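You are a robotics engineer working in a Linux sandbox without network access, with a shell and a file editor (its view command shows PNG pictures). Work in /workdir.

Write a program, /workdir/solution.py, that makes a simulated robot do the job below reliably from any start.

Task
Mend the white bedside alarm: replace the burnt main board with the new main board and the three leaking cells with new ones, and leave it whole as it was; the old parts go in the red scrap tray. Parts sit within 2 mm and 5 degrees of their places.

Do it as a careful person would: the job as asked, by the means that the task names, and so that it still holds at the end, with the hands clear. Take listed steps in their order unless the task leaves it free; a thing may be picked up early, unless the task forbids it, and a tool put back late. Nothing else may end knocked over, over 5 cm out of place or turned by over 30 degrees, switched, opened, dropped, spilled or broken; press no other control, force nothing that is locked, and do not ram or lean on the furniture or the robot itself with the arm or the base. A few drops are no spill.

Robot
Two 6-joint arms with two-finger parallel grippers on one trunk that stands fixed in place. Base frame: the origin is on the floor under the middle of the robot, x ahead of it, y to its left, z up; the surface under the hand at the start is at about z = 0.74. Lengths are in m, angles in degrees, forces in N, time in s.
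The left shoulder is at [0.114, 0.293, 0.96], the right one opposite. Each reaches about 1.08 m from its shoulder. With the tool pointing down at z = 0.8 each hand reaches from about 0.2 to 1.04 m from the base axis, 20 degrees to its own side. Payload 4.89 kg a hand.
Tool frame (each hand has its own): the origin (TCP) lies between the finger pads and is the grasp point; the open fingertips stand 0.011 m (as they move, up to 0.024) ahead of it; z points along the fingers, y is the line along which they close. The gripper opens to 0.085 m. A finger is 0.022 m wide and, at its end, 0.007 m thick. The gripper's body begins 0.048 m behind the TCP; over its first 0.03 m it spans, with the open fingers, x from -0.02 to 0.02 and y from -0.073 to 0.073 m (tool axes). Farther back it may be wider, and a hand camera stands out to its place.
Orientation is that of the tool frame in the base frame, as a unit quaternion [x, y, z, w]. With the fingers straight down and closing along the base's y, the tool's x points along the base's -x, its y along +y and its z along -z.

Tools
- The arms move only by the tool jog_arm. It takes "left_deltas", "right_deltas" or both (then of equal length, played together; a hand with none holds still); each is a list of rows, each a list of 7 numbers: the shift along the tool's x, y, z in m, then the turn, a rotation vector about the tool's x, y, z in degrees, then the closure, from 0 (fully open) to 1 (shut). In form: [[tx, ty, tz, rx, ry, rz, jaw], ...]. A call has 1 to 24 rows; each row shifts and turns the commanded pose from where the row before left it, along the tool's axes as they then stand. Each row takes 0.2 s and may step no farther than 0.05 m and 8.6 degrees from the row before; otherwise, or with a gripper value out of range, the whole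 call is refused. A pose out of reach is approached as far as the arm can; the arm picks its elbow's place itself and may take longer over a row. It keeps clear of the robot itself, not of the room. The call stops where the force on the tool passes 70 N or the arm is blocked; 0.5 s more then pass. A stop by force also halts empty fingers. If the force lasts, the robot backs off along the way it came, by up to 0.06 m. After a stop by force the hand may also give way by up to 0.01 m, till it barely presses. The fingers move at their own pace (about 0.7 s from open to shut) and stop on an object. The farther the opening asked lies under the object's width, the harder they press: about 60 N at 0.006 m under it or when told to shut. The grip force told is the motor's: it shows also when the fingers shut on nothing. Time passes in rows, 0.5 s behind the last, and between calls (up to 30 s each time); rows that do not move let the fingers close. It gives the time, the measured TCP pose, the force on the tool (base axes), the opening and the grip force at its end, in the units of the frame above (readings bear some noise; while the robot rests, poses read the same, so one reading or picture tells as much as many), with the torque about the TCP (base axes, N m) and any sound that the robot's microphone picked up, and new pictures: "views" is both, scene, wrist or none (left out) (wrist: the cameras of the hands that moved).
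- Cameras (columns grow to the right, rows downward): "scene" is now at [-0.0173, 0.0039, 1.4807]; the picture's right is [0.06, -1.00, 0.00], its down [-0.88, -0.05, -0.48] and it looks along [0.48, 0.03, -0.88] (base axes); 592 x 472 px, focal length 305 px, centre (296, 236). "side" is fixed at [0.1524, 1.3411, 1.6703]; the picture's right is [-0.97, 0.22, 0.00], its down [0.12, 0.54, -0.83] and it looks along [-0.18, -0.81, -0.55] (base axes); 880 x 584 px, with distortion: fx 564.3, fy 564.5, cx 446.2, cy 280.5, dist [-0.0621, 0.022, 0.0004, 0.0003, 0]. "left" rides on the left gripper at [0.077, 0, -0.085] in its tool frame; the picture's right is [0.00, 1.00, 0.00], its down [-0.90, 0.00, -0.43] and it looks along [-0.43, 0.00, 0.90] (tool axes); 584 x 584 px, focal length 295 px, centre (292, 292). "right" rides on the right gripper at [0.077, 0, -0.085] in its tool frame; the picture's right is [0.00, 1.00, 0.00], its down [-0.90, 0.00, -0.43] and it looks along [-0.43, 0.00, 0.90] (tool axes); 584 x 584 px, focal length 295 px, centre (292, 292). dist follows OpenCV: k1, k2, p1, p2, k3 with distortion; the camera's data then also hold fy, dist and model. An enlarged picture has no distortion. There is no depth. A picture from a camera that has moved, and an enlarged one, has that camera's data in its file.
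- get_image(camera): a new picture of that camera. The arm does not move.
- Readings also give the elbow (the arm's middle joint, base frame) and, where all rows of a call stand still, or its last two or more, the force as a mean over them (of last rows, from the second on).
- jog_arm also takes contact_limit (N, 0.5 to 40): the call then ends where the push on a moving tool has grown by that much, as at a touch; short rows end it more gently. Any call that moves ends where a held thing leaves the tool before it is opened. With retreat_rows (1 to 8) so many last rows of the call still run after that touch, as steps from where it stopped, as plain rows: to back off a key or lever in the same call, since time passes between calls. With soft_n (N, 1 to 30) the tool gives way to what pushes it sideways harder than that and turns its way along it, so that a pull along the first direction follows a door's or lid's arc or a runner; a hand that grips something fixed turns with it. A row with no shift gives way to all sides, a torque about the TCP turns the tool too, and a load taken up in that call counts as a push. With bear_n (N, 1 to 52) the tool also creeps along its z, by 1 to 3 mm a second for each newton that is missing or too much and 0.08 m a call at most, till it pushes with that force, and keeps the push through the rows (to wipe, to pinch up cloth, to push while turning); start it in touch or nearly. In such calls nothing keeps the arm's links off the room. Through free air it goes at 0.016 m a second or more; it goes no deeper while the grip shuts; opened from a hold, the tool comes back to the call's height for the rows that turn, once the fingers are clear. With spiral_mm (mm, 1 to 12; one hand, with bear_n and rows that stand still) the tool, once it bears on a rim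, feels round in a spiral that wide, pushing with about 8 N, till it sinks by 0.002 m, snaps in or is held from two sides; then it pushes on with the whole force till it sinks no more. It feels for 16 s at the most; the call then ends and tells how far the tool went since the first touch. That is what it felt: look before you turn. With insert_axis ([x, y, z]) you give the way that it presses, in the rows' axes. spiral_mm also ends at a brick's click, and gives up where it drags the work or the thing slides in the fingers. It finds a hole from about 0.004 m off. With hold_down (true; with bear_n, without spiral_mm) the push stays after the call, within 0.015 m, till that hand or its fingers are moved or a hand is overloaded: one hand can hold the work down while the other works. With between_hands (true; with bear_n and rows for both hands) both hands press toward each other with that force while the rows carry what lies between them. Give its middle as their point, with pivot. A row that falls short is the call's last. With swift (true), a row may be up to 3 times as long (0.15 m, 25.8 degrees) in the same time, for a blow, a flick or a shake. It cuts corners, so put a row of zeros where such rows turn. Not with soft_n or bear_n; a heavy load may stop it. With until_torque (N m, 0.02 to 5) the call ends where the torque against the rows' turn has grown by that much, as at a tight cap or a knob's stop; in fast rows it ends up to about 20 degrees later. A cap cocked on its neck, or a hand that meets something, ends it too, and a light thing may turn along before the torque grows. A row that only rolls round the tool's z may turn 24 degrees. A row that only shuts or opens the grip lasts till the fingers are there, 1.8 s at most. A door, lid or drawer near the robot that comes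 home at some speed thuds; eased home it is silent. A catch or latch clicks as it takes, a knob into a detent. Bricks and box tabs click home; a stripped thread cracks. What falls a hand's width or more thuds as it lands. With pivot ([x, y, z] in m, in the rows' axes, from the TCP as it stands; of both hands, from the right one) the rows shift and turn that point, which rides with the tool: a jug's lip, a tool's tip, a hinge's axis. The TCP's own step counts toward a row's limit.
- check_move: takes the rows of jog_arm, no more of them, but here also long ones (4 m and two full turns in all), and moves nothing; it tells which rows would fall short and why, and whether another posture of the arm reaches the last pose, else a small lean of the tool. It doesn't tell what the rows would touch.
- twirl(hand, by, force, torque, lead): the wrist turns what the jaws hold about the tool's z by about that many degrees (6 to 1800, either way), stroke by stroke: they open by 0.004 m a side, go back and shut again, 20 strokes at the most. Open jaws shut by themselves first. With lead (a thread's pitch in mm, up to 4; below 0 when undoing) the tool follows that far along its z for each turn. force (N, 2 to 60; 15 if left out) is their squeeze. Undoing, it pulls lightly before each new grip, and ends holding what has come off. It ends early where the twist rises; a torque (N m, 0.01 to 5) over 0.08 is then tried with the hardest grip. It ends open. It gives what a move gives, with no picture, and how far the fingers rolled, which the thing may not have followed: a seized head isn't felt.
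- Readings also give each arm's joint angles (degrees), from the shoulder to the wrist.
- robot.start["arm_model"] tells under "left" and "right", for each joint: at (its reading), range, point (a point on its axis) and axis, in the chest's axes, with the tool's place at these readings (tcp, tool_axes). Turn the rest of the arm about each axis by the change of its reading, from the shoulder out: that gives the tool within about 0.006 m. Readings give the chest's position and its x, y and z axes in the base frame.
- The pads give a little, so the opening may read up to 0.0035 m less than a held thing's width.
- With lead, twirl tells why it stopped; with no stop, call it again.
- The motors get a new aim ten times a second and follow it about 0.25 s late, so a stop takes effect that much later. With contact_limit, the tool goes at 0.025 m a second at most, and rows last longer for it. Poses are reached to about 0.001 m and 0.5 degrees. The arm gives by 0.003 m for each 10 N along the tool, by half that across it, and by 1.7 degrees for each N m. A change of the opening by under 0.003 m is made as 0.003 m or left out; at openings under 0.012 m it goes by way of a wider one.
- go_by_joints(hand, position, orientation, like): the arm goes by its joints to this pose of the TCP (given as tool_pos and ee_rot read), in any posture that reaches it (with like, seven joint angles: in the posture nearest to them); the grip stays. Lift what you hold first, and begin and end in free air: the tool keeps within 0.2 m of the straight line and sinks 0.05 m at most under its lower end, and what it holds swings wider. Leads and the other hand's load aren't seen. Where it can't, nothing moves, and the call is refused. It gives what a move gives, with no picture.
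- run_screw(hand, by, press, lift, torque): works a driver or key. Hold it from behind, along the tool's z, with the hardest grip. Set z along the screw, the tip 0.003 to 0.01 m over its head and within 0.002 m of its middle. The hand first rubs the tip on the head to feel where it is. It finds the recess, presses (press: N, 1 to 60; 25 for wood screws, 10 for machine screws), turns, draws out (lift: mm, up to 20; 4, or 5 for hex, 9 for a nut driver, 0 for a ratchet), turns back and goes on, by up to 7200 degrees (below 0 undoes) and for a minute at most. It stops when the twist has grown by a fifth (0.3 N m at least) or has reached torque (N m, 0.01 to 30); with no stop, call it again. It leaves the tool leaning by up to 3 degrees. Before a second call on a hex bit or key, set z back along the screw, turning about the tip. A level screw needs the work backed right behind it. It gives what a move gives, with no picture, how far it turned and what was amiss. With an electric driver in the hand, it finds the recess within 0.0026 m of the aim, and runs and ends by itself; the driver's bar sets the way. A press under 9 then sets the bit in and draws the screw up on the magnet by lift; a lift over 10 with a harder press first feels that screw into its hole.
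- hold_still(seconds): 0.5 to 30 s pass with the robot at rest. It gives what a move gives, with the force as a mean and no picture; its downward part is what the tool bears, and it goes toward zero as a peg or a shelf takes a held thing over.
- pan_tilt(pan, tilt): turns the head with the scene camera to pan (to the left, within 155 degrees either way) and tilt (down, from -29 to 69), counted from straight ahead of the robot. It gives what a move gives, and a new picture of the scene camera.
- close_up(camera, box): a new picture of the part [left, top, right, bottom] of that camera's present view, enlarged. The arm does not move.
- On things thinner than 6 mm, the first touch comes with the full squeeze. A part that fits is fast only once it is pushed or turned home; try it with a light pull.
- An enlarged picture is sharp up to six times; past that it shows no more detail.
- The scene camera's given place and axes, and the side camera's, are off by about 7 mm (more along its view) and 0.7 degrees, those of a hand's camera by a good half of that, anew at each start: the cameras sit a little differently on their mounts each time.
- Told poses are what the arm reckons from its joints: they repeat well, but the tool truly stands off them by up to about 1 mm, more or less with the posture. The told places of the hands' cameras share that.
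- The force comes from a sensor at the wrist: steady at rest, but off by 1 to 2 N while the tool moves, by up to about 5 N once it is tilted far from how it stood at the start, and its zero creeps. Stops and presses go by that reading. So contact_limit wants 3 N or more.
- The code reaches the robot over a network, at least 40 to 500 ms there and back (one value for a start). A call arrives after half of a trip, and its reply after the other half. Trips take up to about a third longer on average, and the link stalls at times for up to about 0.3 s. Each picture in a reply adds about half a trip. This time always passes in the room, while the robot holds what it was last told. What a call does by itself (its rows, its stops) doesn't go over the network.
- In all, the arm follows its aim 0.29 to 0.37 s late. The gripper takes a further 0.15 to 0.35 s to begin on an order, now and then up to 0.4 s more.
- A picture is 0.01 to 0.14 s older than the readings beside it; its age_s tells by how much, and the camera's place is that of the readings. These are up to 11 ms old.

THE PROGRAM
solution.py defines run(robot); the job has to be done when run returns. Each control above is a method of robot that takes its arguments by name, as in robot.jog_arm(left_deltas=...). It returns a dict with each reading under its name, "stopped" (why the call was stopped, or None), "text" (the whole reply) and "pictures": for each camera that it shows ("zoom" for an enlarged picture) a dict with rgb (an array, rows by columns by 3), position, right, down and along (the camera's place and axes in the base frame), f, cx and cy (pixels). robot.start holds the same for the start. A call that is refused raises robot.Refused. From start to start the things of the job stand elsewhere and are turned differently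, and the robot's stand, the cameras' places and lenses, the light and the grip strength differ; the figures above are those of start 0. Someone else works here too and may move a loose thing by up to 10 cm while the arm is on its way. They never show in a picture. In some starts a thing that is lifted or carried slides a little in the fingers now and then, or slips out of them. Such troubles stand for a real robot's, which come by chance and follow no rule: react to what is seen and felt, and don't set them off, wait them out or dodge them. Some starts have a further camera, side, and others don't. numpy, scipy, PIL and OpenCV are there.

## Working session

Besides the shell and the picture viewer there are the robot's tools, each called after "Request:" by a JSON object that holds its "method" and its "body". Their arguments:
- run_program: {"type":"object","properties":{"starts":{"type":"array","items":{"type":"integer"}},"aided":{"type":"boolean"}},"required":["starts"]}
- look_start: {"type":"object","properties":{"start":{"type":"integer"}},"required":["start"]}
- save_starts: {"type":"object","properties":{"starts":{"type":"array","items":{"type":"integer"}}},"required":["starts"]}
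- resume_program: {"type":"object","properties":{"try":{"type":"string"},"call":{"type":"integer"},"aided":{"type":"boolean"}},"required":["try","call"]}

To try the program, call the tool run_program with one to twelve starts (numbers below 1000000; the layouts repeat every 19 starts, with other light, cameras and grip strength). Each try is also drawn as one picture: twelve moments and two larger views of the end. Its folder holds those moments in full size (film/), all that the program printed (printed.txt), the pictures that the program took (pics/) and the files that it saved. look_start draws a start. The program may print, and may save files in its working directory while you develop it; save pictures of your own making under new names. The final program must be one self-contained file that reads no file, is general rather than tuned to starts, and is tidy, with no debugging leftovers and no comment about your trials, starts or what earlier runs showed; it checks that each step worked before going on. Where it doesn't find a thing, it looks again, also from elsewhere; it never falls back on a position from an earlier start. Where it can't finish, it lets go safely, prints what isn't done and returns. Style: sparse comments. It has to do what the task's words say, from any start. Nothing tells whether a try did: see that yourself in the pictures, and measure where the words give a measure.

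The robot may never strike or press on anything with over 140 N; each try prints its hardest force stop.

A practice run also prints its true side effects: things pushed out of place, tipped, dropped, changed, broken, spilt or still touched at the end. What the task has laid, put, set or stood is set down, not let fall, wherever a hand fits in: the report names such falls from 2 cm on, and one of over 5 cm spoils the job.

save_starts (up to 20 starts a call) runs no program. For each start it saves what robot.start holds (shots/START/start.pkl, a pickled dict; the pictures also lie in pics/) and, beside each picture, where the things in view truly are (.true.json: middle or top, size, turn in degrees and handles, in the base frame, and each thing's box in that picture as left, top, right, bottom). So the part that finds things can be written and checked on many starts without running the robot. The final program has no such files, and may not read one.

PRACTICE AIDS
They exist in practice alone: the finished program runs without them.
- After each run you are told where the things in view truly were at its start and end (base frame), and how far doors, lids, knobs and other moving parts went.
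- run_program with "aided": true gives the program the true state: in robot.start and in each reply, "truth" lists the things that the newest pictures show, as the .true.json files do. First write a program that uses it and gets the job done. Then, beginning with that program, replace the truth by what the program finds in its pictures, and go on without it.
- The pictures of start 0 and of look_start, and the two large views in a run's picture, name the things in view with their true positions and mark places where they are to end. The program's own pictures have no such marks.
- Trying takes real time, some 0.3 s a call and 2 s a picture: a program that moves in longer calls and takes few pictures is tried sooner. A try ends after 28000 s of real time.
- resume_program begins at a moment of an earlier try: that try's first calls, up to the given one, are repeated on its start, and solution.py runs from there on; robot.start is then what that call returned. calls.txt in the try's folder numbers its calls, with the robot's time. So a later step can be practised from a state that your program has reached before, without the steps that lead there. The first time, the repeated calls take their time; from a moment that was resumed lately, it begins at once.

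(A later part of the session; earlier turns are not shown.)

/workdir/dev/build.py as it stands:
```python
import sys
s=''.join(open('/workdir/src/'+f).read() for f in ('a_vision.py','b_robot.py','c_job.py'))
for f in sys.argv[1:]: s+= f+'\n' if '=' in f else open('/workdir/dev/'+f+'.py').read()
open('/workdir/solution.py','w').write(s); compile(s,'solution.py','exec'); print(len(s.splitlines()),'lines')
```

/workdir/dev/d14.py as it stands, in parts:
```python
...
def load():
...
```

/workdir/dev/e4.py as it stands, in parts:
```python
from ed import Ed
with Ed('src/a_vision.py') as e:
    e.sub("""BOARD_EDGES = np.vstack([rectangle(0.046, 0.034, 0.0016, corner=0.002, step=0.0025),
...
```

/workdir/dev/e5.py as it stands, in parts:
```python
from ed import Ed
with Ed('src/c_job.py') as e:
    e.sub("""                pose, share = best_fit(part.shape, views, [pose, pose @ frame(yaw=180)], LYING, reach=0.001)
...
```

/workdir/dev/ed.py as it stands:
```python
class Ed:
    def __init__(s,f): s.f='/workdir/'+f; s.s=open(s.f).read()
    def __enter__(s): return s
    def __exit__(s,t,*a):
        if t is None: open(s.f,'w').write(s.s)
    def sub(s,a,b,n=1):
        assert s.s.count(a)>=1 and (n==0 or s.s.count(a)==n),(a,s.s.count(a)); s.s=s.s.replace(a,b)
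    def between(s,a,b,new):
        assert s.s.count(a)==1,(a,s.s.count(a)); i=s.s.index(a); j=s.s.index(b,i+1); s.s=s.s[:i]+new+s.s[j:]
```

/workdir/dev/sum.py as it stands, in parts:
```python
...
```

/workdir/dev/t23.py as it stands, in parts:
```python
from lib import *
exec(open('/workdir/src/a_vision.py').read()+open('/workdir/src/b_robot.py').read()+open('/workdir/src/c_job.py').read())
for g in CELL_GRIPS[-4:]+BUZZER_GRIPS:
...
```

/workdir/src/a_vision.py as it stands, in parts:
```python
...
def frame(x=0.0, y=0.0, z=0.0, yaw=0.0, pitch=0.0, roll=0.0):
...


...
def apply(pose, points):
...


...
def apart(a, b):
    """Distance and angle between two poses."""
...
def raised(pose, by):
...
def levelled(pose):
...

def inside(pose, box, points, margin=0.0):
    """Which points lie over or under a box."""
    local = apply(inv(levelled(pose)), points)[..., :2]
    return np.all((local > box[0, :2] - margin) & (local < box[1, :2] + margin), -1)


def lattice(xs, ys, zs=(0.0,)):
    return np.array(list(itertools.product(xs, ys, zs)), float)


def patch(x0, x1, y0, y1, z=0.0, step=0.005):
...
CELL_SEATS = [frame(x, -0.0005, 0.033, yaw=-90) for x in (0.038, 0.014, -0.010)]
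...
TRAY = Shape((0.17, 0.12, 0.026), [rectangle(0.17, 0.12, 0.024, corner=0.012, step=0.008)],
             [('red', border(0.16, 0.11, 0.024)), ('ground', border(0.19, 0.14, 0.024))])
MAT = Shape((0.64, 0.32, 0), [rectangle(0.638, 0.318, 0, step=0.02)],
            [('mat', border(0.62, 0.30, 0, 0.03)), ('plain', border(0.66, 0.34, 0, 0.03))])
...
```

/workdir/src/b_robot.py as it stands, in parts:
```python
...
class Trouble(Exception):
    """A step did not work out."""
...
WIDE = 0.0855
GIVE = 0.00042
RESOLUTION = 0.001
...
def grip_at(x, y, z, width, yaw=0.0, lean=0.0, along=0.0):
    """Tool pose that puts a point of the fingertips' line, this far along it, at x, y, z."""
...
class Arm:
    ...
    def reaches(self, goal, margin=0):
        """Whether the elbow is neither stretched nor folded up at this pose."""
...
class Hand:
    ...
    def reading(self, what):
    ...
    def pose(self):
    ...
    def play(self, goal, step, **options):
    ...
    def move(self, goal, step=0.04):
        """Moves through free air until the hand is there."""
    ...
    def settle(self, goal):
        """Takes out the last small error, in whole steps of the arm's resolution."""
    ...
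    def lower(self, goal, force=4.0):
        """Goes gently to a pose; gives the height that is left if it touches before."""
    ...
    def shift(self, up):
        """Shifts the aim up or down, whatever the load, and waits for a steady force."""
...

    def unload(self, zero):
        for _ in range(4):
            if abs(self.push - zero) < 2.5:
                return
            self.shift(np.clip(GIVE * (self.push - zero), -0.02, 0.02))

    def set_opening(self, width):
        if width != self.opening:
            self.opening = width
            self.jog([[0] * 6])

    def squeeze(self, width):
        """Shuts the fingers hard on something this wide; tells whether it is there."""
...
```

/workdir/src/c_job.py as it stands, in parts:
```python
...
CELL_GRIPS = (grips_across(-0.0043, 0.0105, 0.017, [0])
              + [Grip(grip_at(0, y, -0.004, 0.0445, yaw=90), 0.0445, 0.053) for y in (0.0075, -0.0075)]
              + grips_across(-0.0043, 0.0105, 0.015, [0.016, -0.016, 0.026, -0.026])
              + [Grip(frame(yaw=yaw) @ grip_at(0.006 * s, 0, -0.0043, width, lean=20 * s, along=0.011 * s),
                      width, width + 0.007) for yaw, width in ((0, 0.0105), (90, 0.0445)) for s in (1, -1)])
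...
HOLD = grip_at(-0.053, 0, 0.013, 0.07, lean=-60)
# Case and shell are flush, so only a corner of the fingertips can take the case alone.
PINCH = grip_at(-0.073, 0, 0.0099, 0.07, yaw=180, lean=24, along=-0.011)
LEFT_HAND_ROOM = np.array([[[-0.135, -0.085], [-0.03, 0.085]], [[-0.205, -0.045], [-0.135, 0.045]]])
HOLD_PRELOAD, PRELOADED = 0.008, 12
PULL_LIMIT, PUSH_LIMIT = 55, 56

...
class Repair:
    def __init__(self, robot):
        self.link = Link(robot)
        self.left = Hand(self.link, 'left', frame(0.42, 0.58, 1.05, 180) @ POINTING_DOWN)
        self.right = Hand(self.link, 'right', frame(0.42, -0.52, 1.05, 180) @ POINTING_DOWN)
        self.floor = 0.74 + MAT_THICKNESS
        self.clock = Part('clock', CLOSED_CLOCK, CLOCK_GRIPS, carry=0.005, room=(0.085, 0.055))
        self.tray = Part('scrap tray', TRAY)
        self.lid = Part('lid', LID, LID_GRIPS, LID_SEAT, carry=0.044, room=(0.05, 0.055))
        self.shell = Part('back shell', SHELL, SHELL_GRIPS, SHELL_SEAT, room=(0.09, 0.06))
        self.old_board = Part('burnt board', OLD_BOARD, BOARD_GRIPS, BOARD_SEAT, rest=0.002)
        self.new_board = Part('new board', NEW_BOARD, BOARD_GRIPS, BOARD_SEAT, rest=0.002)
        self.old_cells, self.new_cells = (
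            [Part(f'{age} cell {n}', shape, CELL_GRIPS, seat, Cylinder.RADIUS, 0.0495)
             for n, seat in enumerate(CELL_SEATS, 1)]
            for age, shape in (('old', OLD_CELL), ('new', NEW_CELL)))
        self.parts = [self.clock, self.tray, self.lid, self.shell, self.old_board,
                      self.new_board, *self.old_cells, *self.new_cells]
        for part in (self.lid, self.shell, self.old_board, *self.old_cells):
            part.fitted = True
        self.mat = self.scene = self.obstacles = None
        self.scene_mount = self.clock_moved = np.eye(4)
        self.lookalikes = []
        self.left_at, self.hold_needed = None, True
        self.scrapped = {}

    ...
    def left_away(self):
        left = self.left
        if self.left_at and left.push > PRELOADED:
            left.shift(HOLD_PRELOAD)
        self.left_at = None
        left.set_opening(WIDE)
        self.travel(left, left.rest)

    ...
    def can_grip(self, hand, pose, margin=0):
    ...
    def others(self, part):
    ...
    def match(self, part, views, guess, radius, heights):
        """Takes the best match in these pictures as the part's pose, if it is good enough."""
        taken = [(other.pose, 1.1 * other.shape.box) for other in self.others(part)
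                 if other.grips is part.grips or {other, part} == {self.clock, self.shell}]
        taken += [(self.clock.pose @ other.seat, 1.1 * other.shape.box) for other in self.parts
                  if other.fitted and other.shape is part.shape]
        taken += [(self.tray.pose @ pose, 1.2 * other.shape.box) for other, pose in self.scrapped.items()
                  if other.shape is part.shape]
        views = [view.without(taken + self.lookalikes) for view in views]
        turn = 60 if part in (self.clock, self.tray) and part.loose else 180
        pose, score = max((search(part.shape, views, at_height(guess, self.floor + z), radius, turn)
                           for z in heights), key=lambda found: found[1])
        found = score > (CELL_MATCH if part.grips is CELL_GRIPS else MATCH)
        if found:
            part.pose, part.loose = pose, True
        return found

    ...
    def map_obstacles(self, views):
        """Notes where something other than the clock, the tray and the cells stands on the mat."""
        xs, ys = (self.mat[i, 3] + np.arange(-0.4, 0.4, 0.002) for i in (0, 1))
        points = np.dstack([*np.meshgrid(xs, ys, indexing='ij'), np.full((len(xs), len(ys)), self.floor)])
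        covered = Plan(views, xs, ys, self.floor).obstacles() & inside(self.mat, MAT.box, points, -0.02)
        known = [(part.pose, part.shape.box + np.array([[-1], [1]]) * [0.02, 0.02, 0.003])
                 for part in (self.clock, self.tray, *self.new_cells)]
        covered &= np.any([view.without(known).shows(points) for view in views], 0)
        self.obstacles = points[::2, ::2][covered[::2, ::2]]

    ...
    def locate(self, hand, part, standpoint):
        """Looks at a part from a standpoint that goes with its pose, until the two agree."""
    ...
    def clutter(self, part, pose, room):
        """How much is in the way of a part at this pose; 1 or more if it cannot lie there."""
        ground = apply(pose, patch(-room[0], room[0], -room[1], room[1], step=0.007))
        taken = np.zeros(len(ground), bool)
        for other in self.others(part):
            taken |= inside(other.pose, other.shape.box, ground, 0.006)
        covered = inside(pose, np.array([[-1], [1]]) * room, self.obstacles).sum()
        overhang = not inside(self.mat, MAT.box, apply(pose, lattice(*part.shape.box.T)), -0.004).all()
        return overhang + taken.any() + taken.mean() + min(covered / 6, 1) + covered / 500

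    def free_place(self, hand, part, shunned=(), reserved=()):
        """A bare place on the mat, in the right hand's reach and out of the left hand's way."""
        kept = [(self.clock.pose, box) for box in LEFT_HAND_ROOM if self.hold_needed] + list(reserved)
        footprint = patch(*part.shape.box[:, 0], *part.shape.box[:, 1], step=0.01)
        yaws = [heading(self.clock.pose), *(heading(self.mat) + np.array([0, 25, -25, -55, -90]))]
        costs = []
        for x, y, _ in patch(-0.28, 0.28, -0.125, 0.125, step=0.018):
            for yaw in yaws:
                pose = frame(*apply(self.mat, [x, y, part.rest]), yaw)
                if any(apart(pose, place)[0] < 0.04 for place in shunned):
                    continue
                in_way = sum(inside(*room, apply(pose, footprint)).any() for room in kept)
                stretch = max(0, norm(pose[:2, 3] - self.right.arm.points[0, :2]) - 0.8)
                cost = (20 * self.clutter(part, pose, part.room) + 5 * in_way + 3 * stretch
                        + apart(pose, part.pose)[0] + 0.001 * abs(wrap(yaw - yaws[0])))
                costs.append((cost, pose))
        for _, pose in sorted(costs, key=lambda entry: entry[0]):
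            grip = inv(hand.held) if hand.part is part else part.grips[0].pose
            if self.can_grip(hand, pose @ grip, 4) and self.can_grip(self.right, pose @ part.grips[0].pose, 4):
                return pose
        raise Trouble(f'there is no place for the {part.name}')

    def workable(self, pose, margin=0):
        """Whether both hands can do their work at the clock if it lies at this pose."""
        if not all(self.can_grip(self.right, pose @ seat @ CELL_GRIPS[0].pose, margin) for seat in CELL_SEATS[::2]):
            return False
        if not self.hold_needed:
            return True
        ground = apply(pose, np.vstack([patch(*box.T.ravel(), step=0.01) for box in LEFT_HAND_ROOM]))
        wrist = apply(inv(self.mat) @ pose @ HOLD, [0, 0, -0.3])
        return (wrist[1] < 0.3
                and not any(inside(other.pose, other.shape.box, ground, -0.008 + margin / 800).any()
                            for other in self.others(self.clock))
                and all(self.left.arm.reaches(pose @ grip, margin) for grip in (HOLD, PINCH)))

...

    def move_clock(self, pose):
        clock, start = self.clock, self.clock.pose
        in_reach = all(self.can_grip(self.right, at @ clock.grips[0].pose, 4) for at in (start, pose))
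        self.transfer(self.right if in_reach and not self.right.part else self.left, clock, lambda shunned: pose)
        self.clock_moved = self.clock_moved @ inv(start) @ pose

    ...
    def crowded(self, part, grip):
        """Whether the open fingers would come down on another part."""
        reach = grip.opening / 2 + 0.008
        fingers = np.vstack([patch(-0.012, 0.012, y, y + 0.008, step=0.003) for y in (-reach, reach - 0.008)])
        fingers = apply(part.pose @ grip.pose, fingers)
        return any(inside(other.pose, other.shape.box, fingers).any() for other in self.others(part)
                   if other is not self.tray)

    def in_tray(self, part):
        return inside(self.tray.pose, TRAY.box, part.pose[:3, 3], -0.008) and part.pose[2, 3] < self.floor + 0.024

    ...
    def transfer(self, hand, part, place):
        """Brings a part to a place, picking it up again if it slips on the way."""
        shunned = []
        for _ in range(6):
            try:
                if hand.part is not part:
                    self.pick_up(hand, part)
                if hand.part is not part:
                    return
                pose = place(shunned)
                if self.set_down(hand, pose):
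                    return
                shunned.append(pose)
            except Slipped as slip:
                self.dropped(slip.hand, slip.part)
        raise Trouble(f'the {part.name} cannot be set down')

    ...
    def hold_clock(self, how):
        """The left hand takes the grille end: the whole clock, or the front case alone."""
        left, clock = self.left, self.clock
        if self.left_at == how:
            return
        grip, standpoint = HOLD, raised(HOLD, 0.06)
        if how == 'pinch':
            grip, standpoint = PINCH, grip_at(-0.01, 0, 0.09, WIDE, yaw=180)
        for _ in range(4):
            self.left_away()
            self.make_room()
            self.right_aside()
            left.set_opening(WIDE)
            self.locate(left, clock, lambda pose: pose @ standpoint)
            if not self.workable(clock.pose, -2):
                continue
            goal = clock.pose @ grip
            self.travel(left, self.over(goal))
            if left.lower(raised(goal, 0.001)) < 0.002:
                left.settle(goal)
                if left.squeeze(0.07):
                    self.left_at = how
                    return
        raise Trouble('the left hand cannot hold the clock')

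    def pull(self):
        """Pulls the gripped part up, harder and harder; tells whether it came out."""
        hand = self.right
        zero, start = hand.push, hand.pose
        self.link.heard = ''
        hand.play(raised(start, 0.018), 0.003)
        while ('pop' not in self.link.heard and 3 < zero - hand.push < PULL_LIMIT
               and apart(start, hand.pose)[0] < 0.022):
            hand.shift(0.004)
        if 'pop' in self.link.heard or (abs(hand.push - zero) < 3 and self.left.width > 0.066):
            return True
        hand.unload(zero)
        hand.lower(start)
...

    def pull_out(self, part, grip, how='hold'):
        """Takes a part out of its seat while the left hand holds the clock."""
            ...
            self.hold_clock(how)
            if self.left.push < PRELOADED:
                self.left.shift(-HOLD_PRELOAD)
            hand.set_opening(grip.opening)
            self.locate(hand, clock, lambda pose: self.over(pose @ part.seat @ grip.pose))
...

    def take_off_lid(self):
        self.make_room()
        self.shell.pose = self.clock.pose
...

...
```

View /workdir/pics/a.png

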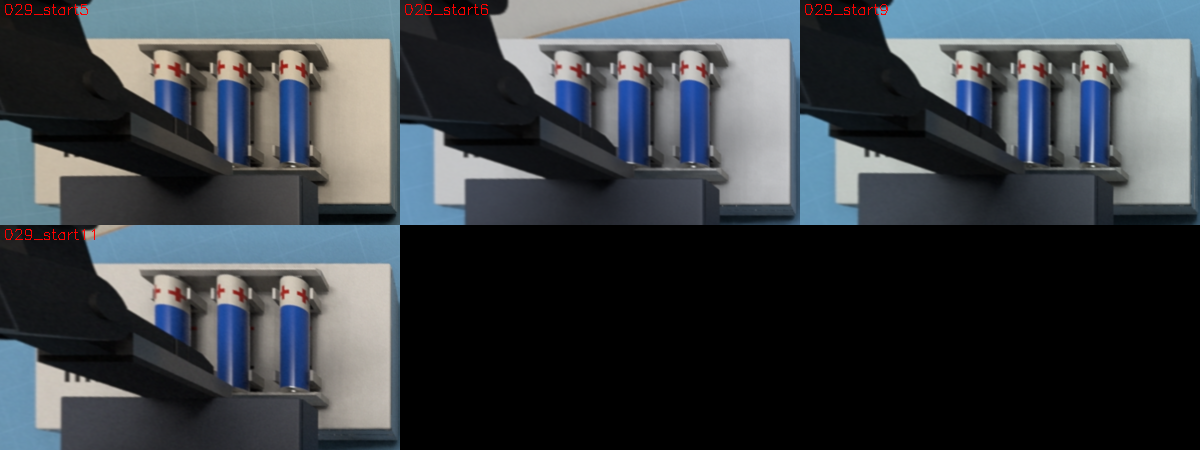

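View /workdir/pics/b.png

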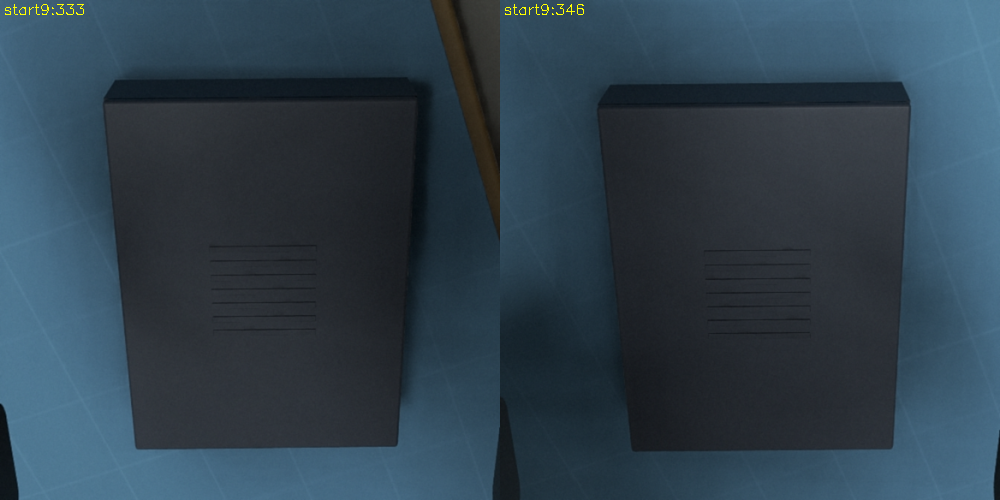

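```bash
cd /workdir && cat > dev/e6.py <<'E'
from ed import Ed
with Ed('src/a_vision.py') as e:
    e.between("def inside(pose, box, points, margin=0.0):","def lattice(",'''def depth(pose, box, points):
    """How far inside a box points lie, seen from above; below 0 outside it."""
    local = apply(inv(levelled(pose)), points)[..., :2]
    return np.minimum(local - box[0, :2], box[1, :2] - local).min(-1)


''')
with Ed('src/b_robot.py') as e:
    e.sub("GIVE = 0.00042","GIVE = 0.00029")
    e.between("    def unload(self, zero):","    def set_opening(",'''    def load(self, force):
        """Brings the upward force on the tool to this reading."""
        for _ in range(5):
            if abs(self.push - force) < 3:
                return
            self.shift(np.clip(GIVE * (self.push - force), -0.015, 0.015))

''')
with Ed('src/c_job.py') as e:
    e.sub("PINCH = grip_at(-0.073,","PINCH = grip_at(-0.071,")
    e.sub("HOLD_PRELOAD, PRELOADED = 0.008, 12\nPULL_LIMIT, PUSH_LIMIT = 55, 56","HOLD_FORCE, PULL_LIMIT, PUSH_LIMIT = 28, 50, 56")
    e.sub("self.left_at, self.hold_needed = None, True","self.left_at, self.left_zero, self.hold_needed = None, 0.0, True")
    e.sub("""        if self.left_at and left.push > PRELOADED:
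            left.shift(HOLD_PRELOAD)
""","""        if self.left_at and left.push > self.left_zero + 5:
            left.load(self.left_zero + 2)
""")
    e.sub("""        turn = 60 if part in (self.clock, self.tray) and part.loose else 180
""","""        turn = 90 if part in (self.clock, self.tray, self.lid) and part.loose else 180
""")
    e.sub("inside(self.mat, MAT.box, points, -0.02)","(depth(self.mat, MAT.box, points) > 0.02)")
    e.sub("taken |= inside(other.pose, other.shape.box, ground, 0.006)","taken |= depth(other.pose, other.shape.box, ground) > -0.006")
    e.sub("covered = inside(pose, np.array([[-1], [1]]) * room, self.obstacles).sum()","covered = np.sum(depth(pose, np.array([[-1], [1]]) * room, self.obstacles) > 0)")
    e.sub("overhang = not inside(self.mat, MAT.box, apply(pose, lattice(*part.shape.box.T)), -0.004).all()","overhang = int(depth(self.mat, MAT.box, apply(pose, lattice(*part.shape.box.T))).min() < 0.004)")
    e.sub("""                in_way = sum(inside(*room, apply(pose, footprint)).any() for room in kept)
""","""                in_way = max([-0.02] + [depth(*room, apply(pose, footprint)).max() for room in kept])
""")
    e.sub("cost = (20 * self.clutter(part, pose, part.room) + 5 * in_way + 3 * stretch","cost = (20 * self.clutter(part, pose, part.room) + (50 * in_way + 1) ** 2 + 3 * stretch")
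    e.between("    def workable(self, pose, margin=0):","    def move_clock(",'''    def reachable(self, pose, margin):
        """Whether the hands reach the clock at this pose, with a margin at the elbows."""
        cells = [pose @ seat @ CELL_GRIPS[0].pose for seat in CELL_SEATS[::2]]
        if not all(self.can_grip(self.right, grip, margin) for grip in cells):
            return False
        wrist = apply(inv(self.mat) @ pose @ HOLD, [0, 0, -0.3])
        return not self.hold_needed or (wrist[1] < 0.3 - 0.005 * margin and all(
            self.left.arm.reaches(pose @ grip, margin) for grip in (HOLD, PINCH)))

    def hemmed_in(self, pose):
        """How far things stand into the left hand's room if the clock lies at this pose."""
        if not self.hold_needed:
            return 0.0
        ground = apply(pose, np.vstack([patch(*box.T.ravel(), step=0.01) for box in LEFT_HAND_ROOM]))
        return max(depth(other.pose, other.shape.box, ground).max() for other in self.others(self.clock))

    def make_room(self, margin=-2):
        """Turns or shifts the clock a little if a hand cannot get at it."""
        clock, start = self.clock, self.clock.pose
        if self.reachable(start, margin) and self.hemmed_in(start) < 0.012:
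            return
        moves = lattice(np.arange(-4, 5) * 0.025, np.arange(-4, 5) * 0.025, np.arange(-6, 7) * 8.0)
        for x, y, turn in sorted(moves, key=lambda move: np.hypot(*move[:2]) + abs(move[2]) / 700):
            halfway, goal = (start @ frame(t * x, t * y, 0, t * turn) for t in (0.5, 1))
            if (self.clutter(clock, halfway, (0.07, 0.03)) < 1 and self.clutter(clock, goal, clock.room) < 1
                    and self.hemmed_in(goal) < 0.003 and self.reachable(goal, 4)):
                return self.move_clock(goal)
        if not self.reachable(start, -2):
            raise Trouble('the hands have no room at the clock')

''')
    e.sub("""        return any(inside(other.pose, other.shape.box, fingers).any() for other in self.others(part)
""","""        return any(depth(other.pose, other.shape.box, fingers).max() > 0 for other in self.others(part)
""")
    e.sub("return inside(self.tray.pose, TRAY.box, part.pose[:3, 3], -0.008) and part.pose[2, 3] < self.floor + 0.024","return depth(self.tray.pose, TRAY.box, part.pose[:3, 3]) > 0.008 and part.pose[2, 3] < self.floor + 0.024")
    e.sub("""            self.locate(left, clock, lambda pose: pose @ standpoint)
            if not self.workable(clock.pose, -2):
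                continue
""","""            before = clock.pose
            self.locate(left, clock, lambda pose: pose @ standpoint)
            if apart(before, clock.pose)[0] > 0.02:
                continue
""")
    e.sub("""                left.settle(goal)
                if left.squeeze(0.07):""","""                left.settle(goal)
                self.left_zero = left.push
                if left.squeeze(0.07):""")
    e.between("    def pull(self):","    def pull_out(",'''    def bear_down(self, force):
        """The left hand presses the clock onto the mat, so that a pull does not lift it."""
        if self.left.push < self.left_zero + force - 3:
            self.left.load(self.left_zero + force)

    def pull(self):
        """Pulls the gripped part up, harder and harder; tells whether it came out."""
        hand = self.right
        self.bear_down(HOLD_FORCE - 8)
        zero, start = hand.push, hand.pose
        self.link.heard = ''
        hand.play(raised(start, 0.009), 0.002)
        while ('pop' not in self.link.heard and 3 < zero - hand.push < PULL_LIMIT
               and apart(start, hand.pose)[0] < 0.022):
            self.bear_down(zero - hand.push + 6)
            hand.shift(0.003)
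        if 'pop' in self.link.heard or (abs(hand.push - zero) < 3 and self.left.width > 0.066):
            return True
        hand.load(zero)
        hand.lower(start)
        return False

''')
    e.sub("""            if self.left.push < PRELOADED:
                self.left.shift(-HOLD_PRELOAD)
""","""            self.bear_down(HOLD_FORCE)
""")
    e.sub("""    def take_off_lid(self):
        self.make_room()""","""    def take_off_lid(self):
        self.make_room(1)""")
    e.sub("hand.unload(zero)","hand.load(zero)")
    e.sub("""                if not self.workable(clock.pose, -2):
                    self.make_room()""","""                if not self.reachable(clock.pose, -2):
                    self.make_room()""")
E
cd dev && python3 e6.py && cd .. && grep -n "inside(\|workable\|unload\|PRELOAD" src/*.py; python3 dev/build.py hook; grep -E "= pull|shift -8" runs/029_start{5,9}/log.txt | cut -c1-220
```

```text
1598 lines
runs/029_start5/log.txt:  47   98.9   = shift -8.0 z0.7712 F[-3.3, -3.3, 36.4]
runs/029_start5/log.txt:  55  117.0   = pull True left (0.4009 0.2167 0.7711 y-96.1 p-61.0) F[-1.2, -0.4, 35.1] w0.0700 | right (0.3913 0.1366 0.8184 y-95.6 p0.2) F[-0.1, -0.3, -0.8] w0.0553
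runs/029_start5/log.txt:  72  156.0   = shift -8.0 z0.7715 F[-2.9, -3.8, 34.6]
runs/029_start5/log.txt:  80  172.9   = pull True left (0.4009 0.2160 0.7714 y-95.6 p-60.5) F[-1.4, -0.1, 35.2] w0.0700 | right (0.3883 0.1106 0.8213 y174.1 p0.2) F[0.0, -0.9, -1.0] w0.0105
runs/029_start5/log.txt:  88  186.3   = shift -8.0 z0.7713 F[-4.0, -3.5, 38.0]
runs/029_start5/log.txt:  96  201.5   = pull True left (0.4022 0.2167 0.7714 y-95.4 p-61.1) F[-1.4, -1.3, 36.8] w0.0700 | right (0.3914 0.1339 0.8218 y174.3 p-0.2) F[-0.4, -0.7, -1.0] w0.0105
runs/029_start5/log.txt: 104  215.3   = shift -8.0 z0.7711 F[-4.0, -3.2, 38.1]
runs/029_start5/log.txt: 114  233.3   = pull True left (0.4034 0.2182 0.7710 y-95.3 p-61.6) F[-1.3, -1.5, 36.8] w0.0700 | right (0.3970 0.1590 0.8208 y174.9 p0.4) F[-0.5, -0.7, -0.9] w0.0105
runs/029_start5/log.txt: 131  270.6   = shift -8.0 z0.7710 F[-5.9, -1.9, 26.5]
runs/029_start5/log.txt: 138  286.1   = pull True left (0.4055 0.2422 0.7706 y84.5 p23.9) F[2.8, -3.7, 12.4] w0.0700 | right (0.4022 0.2111 0.8049 y-95.1 p27.3) F[-0.9, -1.4, -1.3] w0.0700
runs/029_start5/log.txt: 156  327.0   = shift -8.0 z0.7711 F[-5.3, -2.1, 39.5]
runs/029_start5/log.txt: 163  342.6   = pull True left (0.4031 0.2205 0.7688 y-94.8 p-60.3) F[-4.2, 2.6, 29.7] w0.0700 | right (0.3974 0.1687 0.8004 y-95.3 p12.2) F[-0.7, -0.9, -1.1] w0.0339
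runs/029_start9/log.txt:  47  106.2   = shift -8.0 z0.7715 F[-5.3, -1.6, 33.3]
runs/029_start9/log.txt:  54  122.8   = pull True left (0.3999 0.0970 0.7714 y-111.0 p-60.7) F[-0.7, -0.8, 30.4] w0.0699 | right (0.3707 0.0202 0.8200 y-110.6 p0.1) F[0.2, 0.4, -1.5] w0.0552
runs/029_start9/log.txt:  71  164.1   = shift -8.0 z0.7722 F[-5.0, -1.9, 33.8]
runs/029_start9/log.txt:  79  181.7   = pull True left (0.3991 0.0955 0.7722 y-110.4 p-60.6) F[-1.0, -1.7, 32.2] w0.0699 | right (0.3599 -0.0070 0.8218 y159.3 p0.1) F[0.8, -0.4, -0.9] w0.0103
runs/029_start9/log.txt:  87  196.3   = shift -8.0 z0.7720 F[-5.1, -2.2, 35.2]
runs/029_start9/log.txt:  95  212.2   = pull True left (0.4005 0.0958 0.7718 y-110.2 p-61.3) F[-1.6, -1.4, 33.7] w0.0699 | right (0.3696 0.0173 0.8218 y159.5 p-0.1) F[1.1, -1.3, -1.2] w0.0103
runs/029_start9/log.txt: 103  227.3   = shift -8.0 z0.7717 F[-6.0, -2.2, 36.1]
runs/029_start9/log.txt: 112  244.8   = pull True left (0.4027 0.0965 0.7714 y-110.2 p-61.9) F[-1.3, -2.2, 33.7] w0.0699 | right (0.3799 0.0396 0.8208 y159.9 p0.1) F[0.6, -0.4, -1.0] w0.0103
runs/029_start9/log.txt: 139  307.8   = shift -8.0 z0.7714 F[-5.3, 1.1, 25.6]
runs/029_start9/log.txt: 147  325.2   = pull True left (0.4145 0.1136 0.7708 y68.4 p24.0) F[-6.3, 1.0, 21.2] w0.0699 | right (0.4025 0.0845 0.8049 y-111.9 p27.1) F[2.1, -1.9, -1.7] w0.0699
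runs/029_start9/log.txt: 164  366.1   = shift -8.0 z0.7721 F[-6.7, 0.8, 37.2]
runs/029_start9/log.txt: 172  383.2   = pull True left (0.4080 0.0934 0.7706 y-112.0 p-60.6) F[-4.1, 1.3, 29.9] w0.0699 | right (0.3874 0.0442 0.8007 y-112.2 p12.1) F[0.9, -1.0, -1.5] w0.0340
```

```bash
cd /workdir && cat > dev/e7.py <<'E'
from ed import Ed
with Ed('src/b_robot.py') as e:
    e.sub("GIVE = 0.00029","GIVE = 0.00023")
    e.sub("""        for _ in range(5):
            if abs(self.push - force) < 3:""","""        for _ in range(6):
            if abs(self.push - force) < 4:""")
with Ed('src/c_job.py') as e:
    e.sub("HOLD_FORCE, PULL_LIMIT, PUSH_LIMIT = 28,","HOLD_FORCE, PULL_LIMIT, PUSH_LIMIT = 30,")
    e.sub("""        if self.left.push < self.left_zero + force - 3:""","""        if self.left.push < self.left_zero + force:""")
    e.sub("self.bear_down(zero - hand.push + 6)","self.bear_down(zero - hand.push + 8)")
    e.sub("self.bear_down(HOLD_FORCE - 8)","self.bear_down(HOLD_FORCE)")
    e.sub("""        if self.left_at and left.push > self.left_zero + 5:
            left.load(self.left_zero + 2)
""","""        if self.left_at and left.push > self.left_zero:
            left.load(self.left_zero + 2)
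""")
E
cd dev && python3 e7.py && cd .. && python3 dev/build.py hook
```

```text
1598 lines
```

Request:
{"method": "run_program", "body": {"starts": [10,13,14,16,18], "aided": true}}

```text
start 10: the program ran to its end; ended at 628 s after 338 calls; force stops 0; side effects: none; picture: runs/031_start10/film.png
truly, at the start (base frame, m): clock front case middle [0.503, 0.149, 0.759], turned -122.0 degrees; new main board middle [0.501, 0.022, 0.764], turned -90.0 degrees; clock back shell middle [0.501, 0.15, 0.775], turned -122.0 degrees; new cell middle [0.377, -0.075, 0.745], turned -9.0 degrees; new cell middle [0.456, -0.022, 0.756], turned 179.0 degrees; new cell middle [0.464, -0.14, 0.756], turned 175.0 degrees; battery bay lid middle [0.494, 0.138, 0.785], turned -122.0 degrees; red scrap tray top [0.651, -0.043, 0.755], turned -90.0 degrees; leaflet middle [0.943, 0.269, 0.873], turned -94.0 degrees; teal t-shirt middle [0.743, 0.687, 0.776], its own corners (two of the hem, then the upper outer ends) [[0.688, 0.642, 0.741], [0.726, 0.758, 0.741], [0.667, 0.687, 0.744], [0.768, 0.607, 0.741]], the middle of its top edge [0.703, 0.607, 0.762], 14% lying open; scrap tray middle [0.651, -0.043, 0.764], turned -90.0 degrees; project board middle [0.576, 0.162, 0.75], turned -90.0 degrees
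truly, at the end (base frame, m): clock front case middle [0.513, 0.151, 0.759], turned -122.0 degrees; new main board middle [0.523, 0.17, 0.767], turned -122.0 degrees; clock back shell middle [0.511, 0.152, 0.775], turned -122.0 degrees; new cell middle [0.491, 0.119, 0.784], turned -121.0 degrees; new cell middle [0.517, 0.16, 0.785], turned -122.0 degrees; new cell middle [0.504, 0.14, 0.784], turned -122.0 degrees; battery bay lid middle [0.504, 0.14, 0.785], turned -122.0 degrees; burnt main board middle [0.65, -0.091, 0.76], turned -180.0 degrees; leaking cell middle [0.65, -0.039, 0.76], turned -91.0 degrees; leaking cell middle [0.651, -0.012, 0.76], turned -90.0 degrees; leaking cell middle [0.652, 0.016, 0.76], turned -91.0 degrees; red scrap tray top [0.651, -0.043, 0.755], turned -90.0 degrees; patch lead middle [0.425, -0.563, 0.742]; jack plug middle [0.406, -0.452, 0.746], turned 0.0 degrees; jack plug middle [0.444, -0.452, 0.746], turned 0.0 degrees; banana plug middle [0.486, -0.451, 0.746], turned 0.0 degrees
mended
calls 338 t 628.2

start 13: the program ran to its end; ended at 647 s after 340 calls; force stops 0; side effects: none; picture: runs/031_start13/film.png
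truly, at the start (base frame, m): clock front case middle [0.529, 0.151, 0.759], turned -68.0 degrees; new main board middle [0.372, -0.087, 0.764], turned -88.0 degrees; clock back shell middle [0.527, 0.15, 0.775], turned -68.0 degrees; new cell middle [0.329, -0.164, 0.756], turned 30.0 degrees; new cell middle [0.437, 0.023, 0.756], turned -163.0 degrees; new cell middle [0.318, -0.246, 0.756], turned 134.0 degrees; battery bay lid middle [0.532, 0.137, 0.785], turned -68.0 degrees; red scrap tray top [0.524, -0.148, 0.755], turned -88.0 degrees; scrap tray middle [0.524, -0.148, 0.764], turned -88.0 degrees; teal t-shirt middle [0.594, 0.587, 0.776], its own corners (two of the hem, then the upper outer ends) [[0.539, 0.542, 0.741], [0.576, 0.658, 0.741], [0.517, 0.587, 0.744], [0.618, 0.507, 0.741]], the middle of its top edge [0.553, 0.507, 0.762], 14% lying open; leaflet middle [0.779, 0.107, 0.873], turned -96.0 degrees; project board middle [0.443, 0.055, 0.75], turned -88.0 degrees; banana plug middle [0.454, 0.698, 0.746], turned 180.0 degrees; banana plug middle [0.416, 0.698, 0.746], turned 180.0 degrees; banana plug middle [0.374, 0.698, 0.746], turned 180.0 degrees; banana plug middle [0.336, 0.698, 0.746], turned -180.0 degrees
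truly, at the end (base frame, m): clock front case middle [0.533, 0.155, 0.759], turned -67.0 degrees; new main board middle [0.523, 0.175, 0.767], turned -67.0 degrees; clock back shell middle [0.532, 0.155, 0.775], turned -67.0 degrees; new cell middle [0.546, 0.12, 0.784], turned -68.0 degrees; new cell middle [0.528, 0.164, 0.785], turned -67.0 degrees; new cell middle [0.537, 0.142, 0.784], turned -68.0 degrees; battery bay lid middle [0.537, 0.142, 0.785], turned -67.0 degrees; burnt main board middle [0.526, -0.193, 0.76], turned 1.0 degrees; leaking cell middle [0.526, -0.14, 0.76], turned 91.0 degrees; leaking cell middle [0.524, -0.115, 0.76], turned 91.0 degrees; leaking cell middle [0.525, -0.076, 0.76], turned 87.0 degrees; red scrap tray top [0.524, -0.147, 0.755], turned -88.0 degrees; banana plug middle [0.416, -0.552, 0.746], turned 0.0 degrees; banana plug middle [0.454, -0.552, 0.746], turned 0.0 degrees; banana plug middle [0.374, -0.552, 0.746], turned 0.0 degrees; banana plug middle [0.336, -0.552, 0.746], turned 0.0 degrees
mended
calls 340 t 647.0

start 14: the program ran to its end; ended at 691 s after 397 calls; force stops 0; side effects: none; picture: runs/031_start14/film.png
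truly, at the start (base frame, m): clock front case middle [0.449, 0.279, 0.759], turned -98.0 degrees; new main board middle [0.34, 0.033, 0.764], turned -90.0 degrees; clock back shell middle [0.447, 0.28, 0.775], turned -98.0 degrees; new cell middle [0.391, 0.09, 0.756], turned 151.0 degrees; new cell middle [0.247, -0.057, 0.753], turned 69.0 degrees; new cell middle [0.444, -0.191, 0.745], turned 143.0 degrees; battery bay lid middle [0.445, 0.266, 0.785], turned -98.0 degrees; red scrap tray top [0.49, -0.032, 0.755], turned -90.0 degrees; scrap tray middle [0.49, -0.032, 0.764], turned -90.0 degrees; teal t-shirt middle [0.594, 0.687, 0.776], its own corners (two of the hem, then the upper outer ends) [[0.539, 0.642, 0.741], [0.576, 0.758, 0.741], [0.517, 0.687, 0.744], [0.618, 0.607, 0.741]], the middle of its top edge [0.553, 0.607, 0.762], 14% lying open; leaflet middle [0.803, 0.169, 0.873], turned -83.0 degrees; project board middle [0.415, 0.173, 0.75], turned -90.0 degrees; banana plug middle [0.454, 0.798, 0.746], turned 180.0 degrees; banana plug middle [0.416, 0.798, 0.746], turned 180.0 degrees; banana plug middle [0.374, 0.798, 0.746], turned 180.0 degrees; banana plug middle [0.336, 0.798, 0.746], turned -180.0 degrees
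truly, at the end (base frame, m): clock front case middle [0.451, 0.289, 0.759], turned -97.0 degrees; new main board middle [0.452, 0.311, 0.767], turned -96.0 degrees; clock back shell middle [0.449, 0.289, 0.775], turned -97.0 degrees; new cell middle [0.447, 0.276, 0.784], turned -97.0 degrees; new cell middle [0.445, 0.252, 0.784], turned -97.0 degrees; new cell middle [0.45, 0.299, 0.784], turned -97.0 degrees; battery bay lid middle [0.447, 0.276, 0.785], turned -97.0 degrees; burnt main board middle [0.491, 0.013, 0.76], turned -178.0 degrees; leaking cell middle [0.49, -0.034, 0.76], turned -90.0 degrees; leaking cell middle [0.488, -0.077, 0.76], turned 89.0 degrees; leaking cell middle [0.49, -0.089, 0.76], turned -90.0 degrees; red scrap tray top [0.49, -0.032, 0.755], turned -90.0 degrees; banana plug middle [0.416, -0.452, 0.746], turned 0.0 degrees; patch lead middle [0.435, -0.563, 0.742]; banana plug middle [0.454, -0.452, 0.746], turned 0.0 degrees; banana plug middle [0.374, -0.452, 0.746], turned 0.0 degrees
mended
calls 397 t 691.3

start 16: the program ran to its end; ended at 703 s after 364 calls; force stops 1, the hardest at 92 N; side effects: none; picture: runs/031_start16/film.png
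truly, at the start (base frame, m): clock front case middle [0.429, 0.196, 0.759], turned -60.0 degrees; new main board middle [0.39, 0.033, 0.764], turned -90.0 degrees; clock back shell middle [0.427, 0.195, 0.775], turned -60.0 degrees; new cell middle [0.3, -0.118, 0.754], turned 81.0 degrees; new cell middle [0.334, -0.053, 0.756], turned -164.0 degrees; new cell middle [0.41, -0.147, 0.756], turned -140.0 degrees; battery bay lid middle [0.434, 0.183, 0.785], turned -60.0 degrees; red scrap tray top [0.54, -0.032, 0.755], turned -90.0 degrees; scrap tray middle [0.54, -0.032, 0.764], turned -90.0 degrees; teal t-shirt middle [0.644, 0.687, 0.776], its own corners (two of the hem, then the upper outer ends) [[0.589, 0.642, 0.741], [0.626, 0.758, 0.741], [0.567, 0.687, 0.744], [0.668, 0.607, 0.741]], the middle of its top edge [0.603, 0.607, 0.762], 14% lying open; project board middle [0.465, 0.173, 0.75], turned -90.0 degrees; banana plug middle [0.504, 0.798, 0.746], turned 180.0 degrees; banana plug middle [0.466, 0.798, 0.746], turned 180.0 degrees; banana plug middle [0.424, 0.798, 0.746], turned 180.0 degrees; leaflet middle [0.848, 0.131, 0.873], turned -76.0 degrees; banana plug middle [0.386, 0.798, 0.746], turned -180.0 degrees
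truly, at the end (base frame, m): clock front case middle [0.429, 0.201, 0.759], turned -57.0 degrees; new main board middle [0.416, 0.219, 0.767], turned -57.0 degrees; clock back shell middle [0.427, 0.2, 0.775], turned -57.0 degrees; new cell middle [0.435, 0.188, 0.785], turned -57.0 degrees; new cell middle [0.422, 0.209, 0.785], turned -57.0 degrees; new cell middle [0.448, 0.168, 0.784], turned -58.0 degrees; battery bay lid middle [0.435, 0.188, 0.785], turned -57.0 degrees; burnt main board middle [0.537, -0.081, 0.76], turned 0.0 degrees; leaking cell middle [0.54, -0.033, 0.76], turned 90.0 degrees; leaking cell middle [0.54, -0.006, 0.76], turned 90.0 degrees; leaking cell middle [0.54, 0.025, 0.76], turned 91.0 degrees; red scrap tray top [0.54, -0.033, 0.755], turned -90.0 degrees; patch lead middle [0.405, -0.564, 0.742]; banana plug middle [0.424, -0.452, 0.746], turned 0.0 degrees; banana plug middle [0.386, -0.452, 0.746], turned 0.0 degrees; banana plug middle [0.466, -0.452, 0.746], turned 0.0 degrees
mended
calls 364 t 702.8

start 18: the program ran to its end; ended at 14 s after 8 calls; force stops 0; side effects: none; picture: runs/031_start18/film.png
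truly, at the start (base frame, m): clock front case middle [0.47, 0.218, 0.759], turned -106.0 degrees; new main board middle [0.477, 0.096, 0.764], turned -93.0 degrees; clock back shell middle [0.469, 0.219, 0.775], turned -106.0 degrees; new cell middle [0.521, 0.008, 0.756], turned 162.0 degrees; new cell middle [0.414, -0.005, 0.756], turned -147.0 degrees; new cell middle [0.394, -0.06, 0.756], turned -149.0 degrees; battery bay lid middle [0.465, 0.205, 0.785], turned -106.0 degrees; red scrap tray top [0.653, 0.124, 0.755], turned -162.0 degrees; scrap tray middle [0.653, 0.124, 0.764], turned -162.0 degrees; leaflet middle [0.877, 0.097, 0.873], turned -93.0 degrees; folded grey t-shirt middle [0.764, -0.341, 0.769], turned -89.0 degrees; folded grey t-shirt middle [0.781, -0.336, 0.749], turned -91.0 degrees; project board middle [0.56, 0.232, 0.75], turned -93.0 degrees; banana plug middle [0.554, -0.402, 0.746], turned 0.0 degrees; banana plug middle [0.516, -0.402, 0.746], turned 0.0 degrees
truly, at the end (base frame, m): clock front case middle [0.47, 0.218, 0.759], turned -106.0 degrees; new main board middle [0.477, 0.096, 0.764], turned -93.0 degrees; clock back shell middle [0.469, 0.219, 0.775], turned -106.0 degrees; new cell middle [0.521, 0.008, 0.756], turned 162.0 degrees; new cell middle [0.414, -0.005, 0.756], turned -147.0 degrees; new cell middle [0.394, -0.06, 0.756], turned -149.0 degrees; battery bay lid middle [0.465, 0.205, 0.785], turned -106.0 degrees; red scrap tray top [0.653, 0.124, 0.755], turned -162.0 degrees; patch lead middle [0.455, -0.514, 0.742]; banana plug middle [0.436, -0.402, 0.746], turned 0.0 degrees; patch lead middle [0.375, -0.513, 0.742]; jack plug middle [0.394, -0.403, 0.746], turned 0.0 degrees; banana plug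 middle [0.474, -0.402, 0.746], turned 0.0 degrees; jack plug middle [0.356, -0.403, 0.746], turned 0.0 degrees; banana plug middle [0.516, -0.402, 0.746], turned 0.0 degrees; patch lead middle [0.535, -0.513, 0.742]
Could not find the parts: the right hand was stopped: stopped in row 14 (right hand): the arm was blocked (forearm on something outside); the commanded pose is now the measured one.
While withdrawing: the right hand was stopped: stopped in row 3 (right hand): the arm was blocked (forearm on something outside); the commanded pose is now the measured one
Could not find the parts: the right hand was stopped: stopped in row 2 (right hand): the arm was blocked (forearm on something outside); the commanded pose is now the measured one.
While withdrawing: the right hand was stopped: stopped in row 3 (right hand): the arm was blocked (forearm on something outside); the commanded pose is now the measured one
Could not find the parts: the right hand was stopped: stopped in row 2 (right hand): the arm was blocked (forearm on something outside); the commanded pose is now the measured one.
While withdrawing: the right hand was stopped: stopped in row 3 (right hand): the arm was blocked (forearm on something outside); the commanded pose is now the measured one
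While withdrawing: the right hand was stopped: stopped in row 2 (right hand): the arm was blocked (forearm on something outside); the commanded pose is now the measured one
NOT DONE
calls 8 t 14.4
```

```bash
cd /workdir; python3 dev/sum.py 031 170 | grep -v "== 031_start18" | head -60; grep -B12 -A3 "passed its limit" runs/031_start16/log.txt | cut -c1-210
```

```text
== 031_start10 | mended | calls 338 t 628.2
== 031_start13 | mended | calls 340 t 647.0
== 031_start14 | mended | calls 397 t 691.3
   s7  208 408.6 = press_home False off [0.5 0.5 3.2]
   s7  225 429.2 = press_home False off [0.3 0.6 2.7]
   s7  225 429.2 > transfer right new board
   s9  294 531.2 = held_squarely False [8.2 0.6 -2.1 y-0.7]
   s9  294 531.2 > transfer right new cell 1
== 031_start16 | mended | calls 364 t 702.8
   s1  40 85.8 > transfer right clock
   s5  158 343.2 ! stopped in row 3 (left hand): the force on the tool passed its limit at 92 N (the readings are from after the stop)
   s10  278 558.4 = held_squarely False [9.9 1.6 -0.0 y-1.9]
   s10  278 558.4 > transfer right new cell 2
   s13  347 670.3 > transfer right clock
   s0  1 4.2 ! stopped in row 14 (right hand): the arm was blocked (forearm on something outside)
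   s0  1 4.2 EXC survey the right hand was stopped: stopped in row 14 (right hand): the arm was blocked (forearm on something outside); the commanded pose is now the measured o
   s0  3 7.1 ! stopped in row 3 (right hand): the arm was blocked (forearm on something outside)
   s0  4 8.9 ! stopped in row 2 (right hand): the arm was blocked (forearm on something outside)
   s0  4 8.9 EXC survey the right hand was stopped: stopped in row 2 (right hand): the arm was blocked (forearm on something outside); the commanded pose is now the measured on
   s0  5 9.9 ! stopped in row 3 (right hand): the arm was blocked (forearm on something outside)
   s0  6 11.7 ! stopped in row 2 (right hand): the arm was blocked (forearm on something outside)
   s0  6 11.7 EXC survey the right hand was stopped: stopped in row 2 (right hand): the arm was blocked (forearm on something outside); the commanded pose is now the measured o
   s0  7 12.7 ! stopped in row 3 (right hand): the arm was blocked (forearm on something outside)
   s0  8 14.4 ! stopped in row 2 (right hand): the arm was blocked (forearm on something outside)
   s0 Could not find the parts: the right hand was stopped: stopped in row 14 (right hand): the arm was blocked (forearm on something outside); the commanded pose is now the me
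   s0 While withdrawing: the right hand was stopped: stopped in row 3 (right hand): the arm was blocked (forearm on something outside); the commanded pose is now the measured o
   s0 Could not find the parts: the right hand was stopped: stopped in row 2 (right hand): the arm was blocked (forearm on something outside); the commanded pose is now the mea
   s0 While withdrawing: the right hand was stopped: stopped in row 3 (right hand): the arm was blocked (forearm on something outside); the commanded pose is now the measured o
   s0 Could not find the parts: the right hand was stopped: stopped in row 2 (right hand): the arm was blocked (forearm on something outside); the commanded pose is now the mea
   s0 While withdrawing: the right hand was stopped: stopped in row 3 (right hand): the arm was blocked (forearm on something outside); the commanded pose is now the measured o
   s0 While withdrawing: the right hand was stopped: stopped in row 2 (right hand): the arm was blocked (forearm on something outside); the commanded pose is now the measured o
 149  325.4   = shift -1.7 z0.7701 F[-7.3, -3.8, 32.6]
 152  330.3    search OPEN_BAY r 0.015 (0.4285 0.1997 0.7504 y-81.5 p0.0) 0.41
 152  330.3    fit OPEN_BAY (0.4286 0.1995 0.7504 y-81.7 p-0.0) 1.00/0.33 ~ clock front case [0.43, 0.2, 0.759] -82.0 0
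 152  330.3   = spot right clock True
 153  335.1   = lower gap 0.0 side [ 0.1 -0.5] right (0.4204 0.2558 0.7859 y-81.9 p27.1) F[-1.7, -0.1, 0.4] w0.0853
 153  335.1   = settle off [ 0.1 -0.5 -0.4] 0.27
 154  336.7   = squeeze True right (0.4203 0.2557 0.7864 y-81.8 p27.1) F[-0.2, -2.2, 2.9] w0.0700
 154  336.7   > pull
 155  338.1    = shift -1.7 z0.7701 F[-6.0, -0.2, 39.4]
 156  339.5    = shift 2.0 z0.7701 F[0.7, -1.7, 28.2]
 157  341.6    ! ['heard: pop'] 
 157  341.6   = pull True left (0.4157 0.2864 0.7702 y98.6 p24.4) F[-2.3, -1.4, 25.7] w0.0700 | right (0.4201 0.2565 0.7893 y-81.9 p26.5) F[-2.9, -0.9, -15.1] w0.0700
 158  343.2   !  stopped in row 3 (left hand): the force on the tool passed its limit at 92 N (the readings are from after the stop)
 158  343.2  = shift 5.3 z0.7707 F[1.8, -0.3, 0.6]
 161  350.5  > transfer right back shell
 161  350.5   = free_place (0.5718 0.1881 0.7504 y-81.7 p0.0)
```

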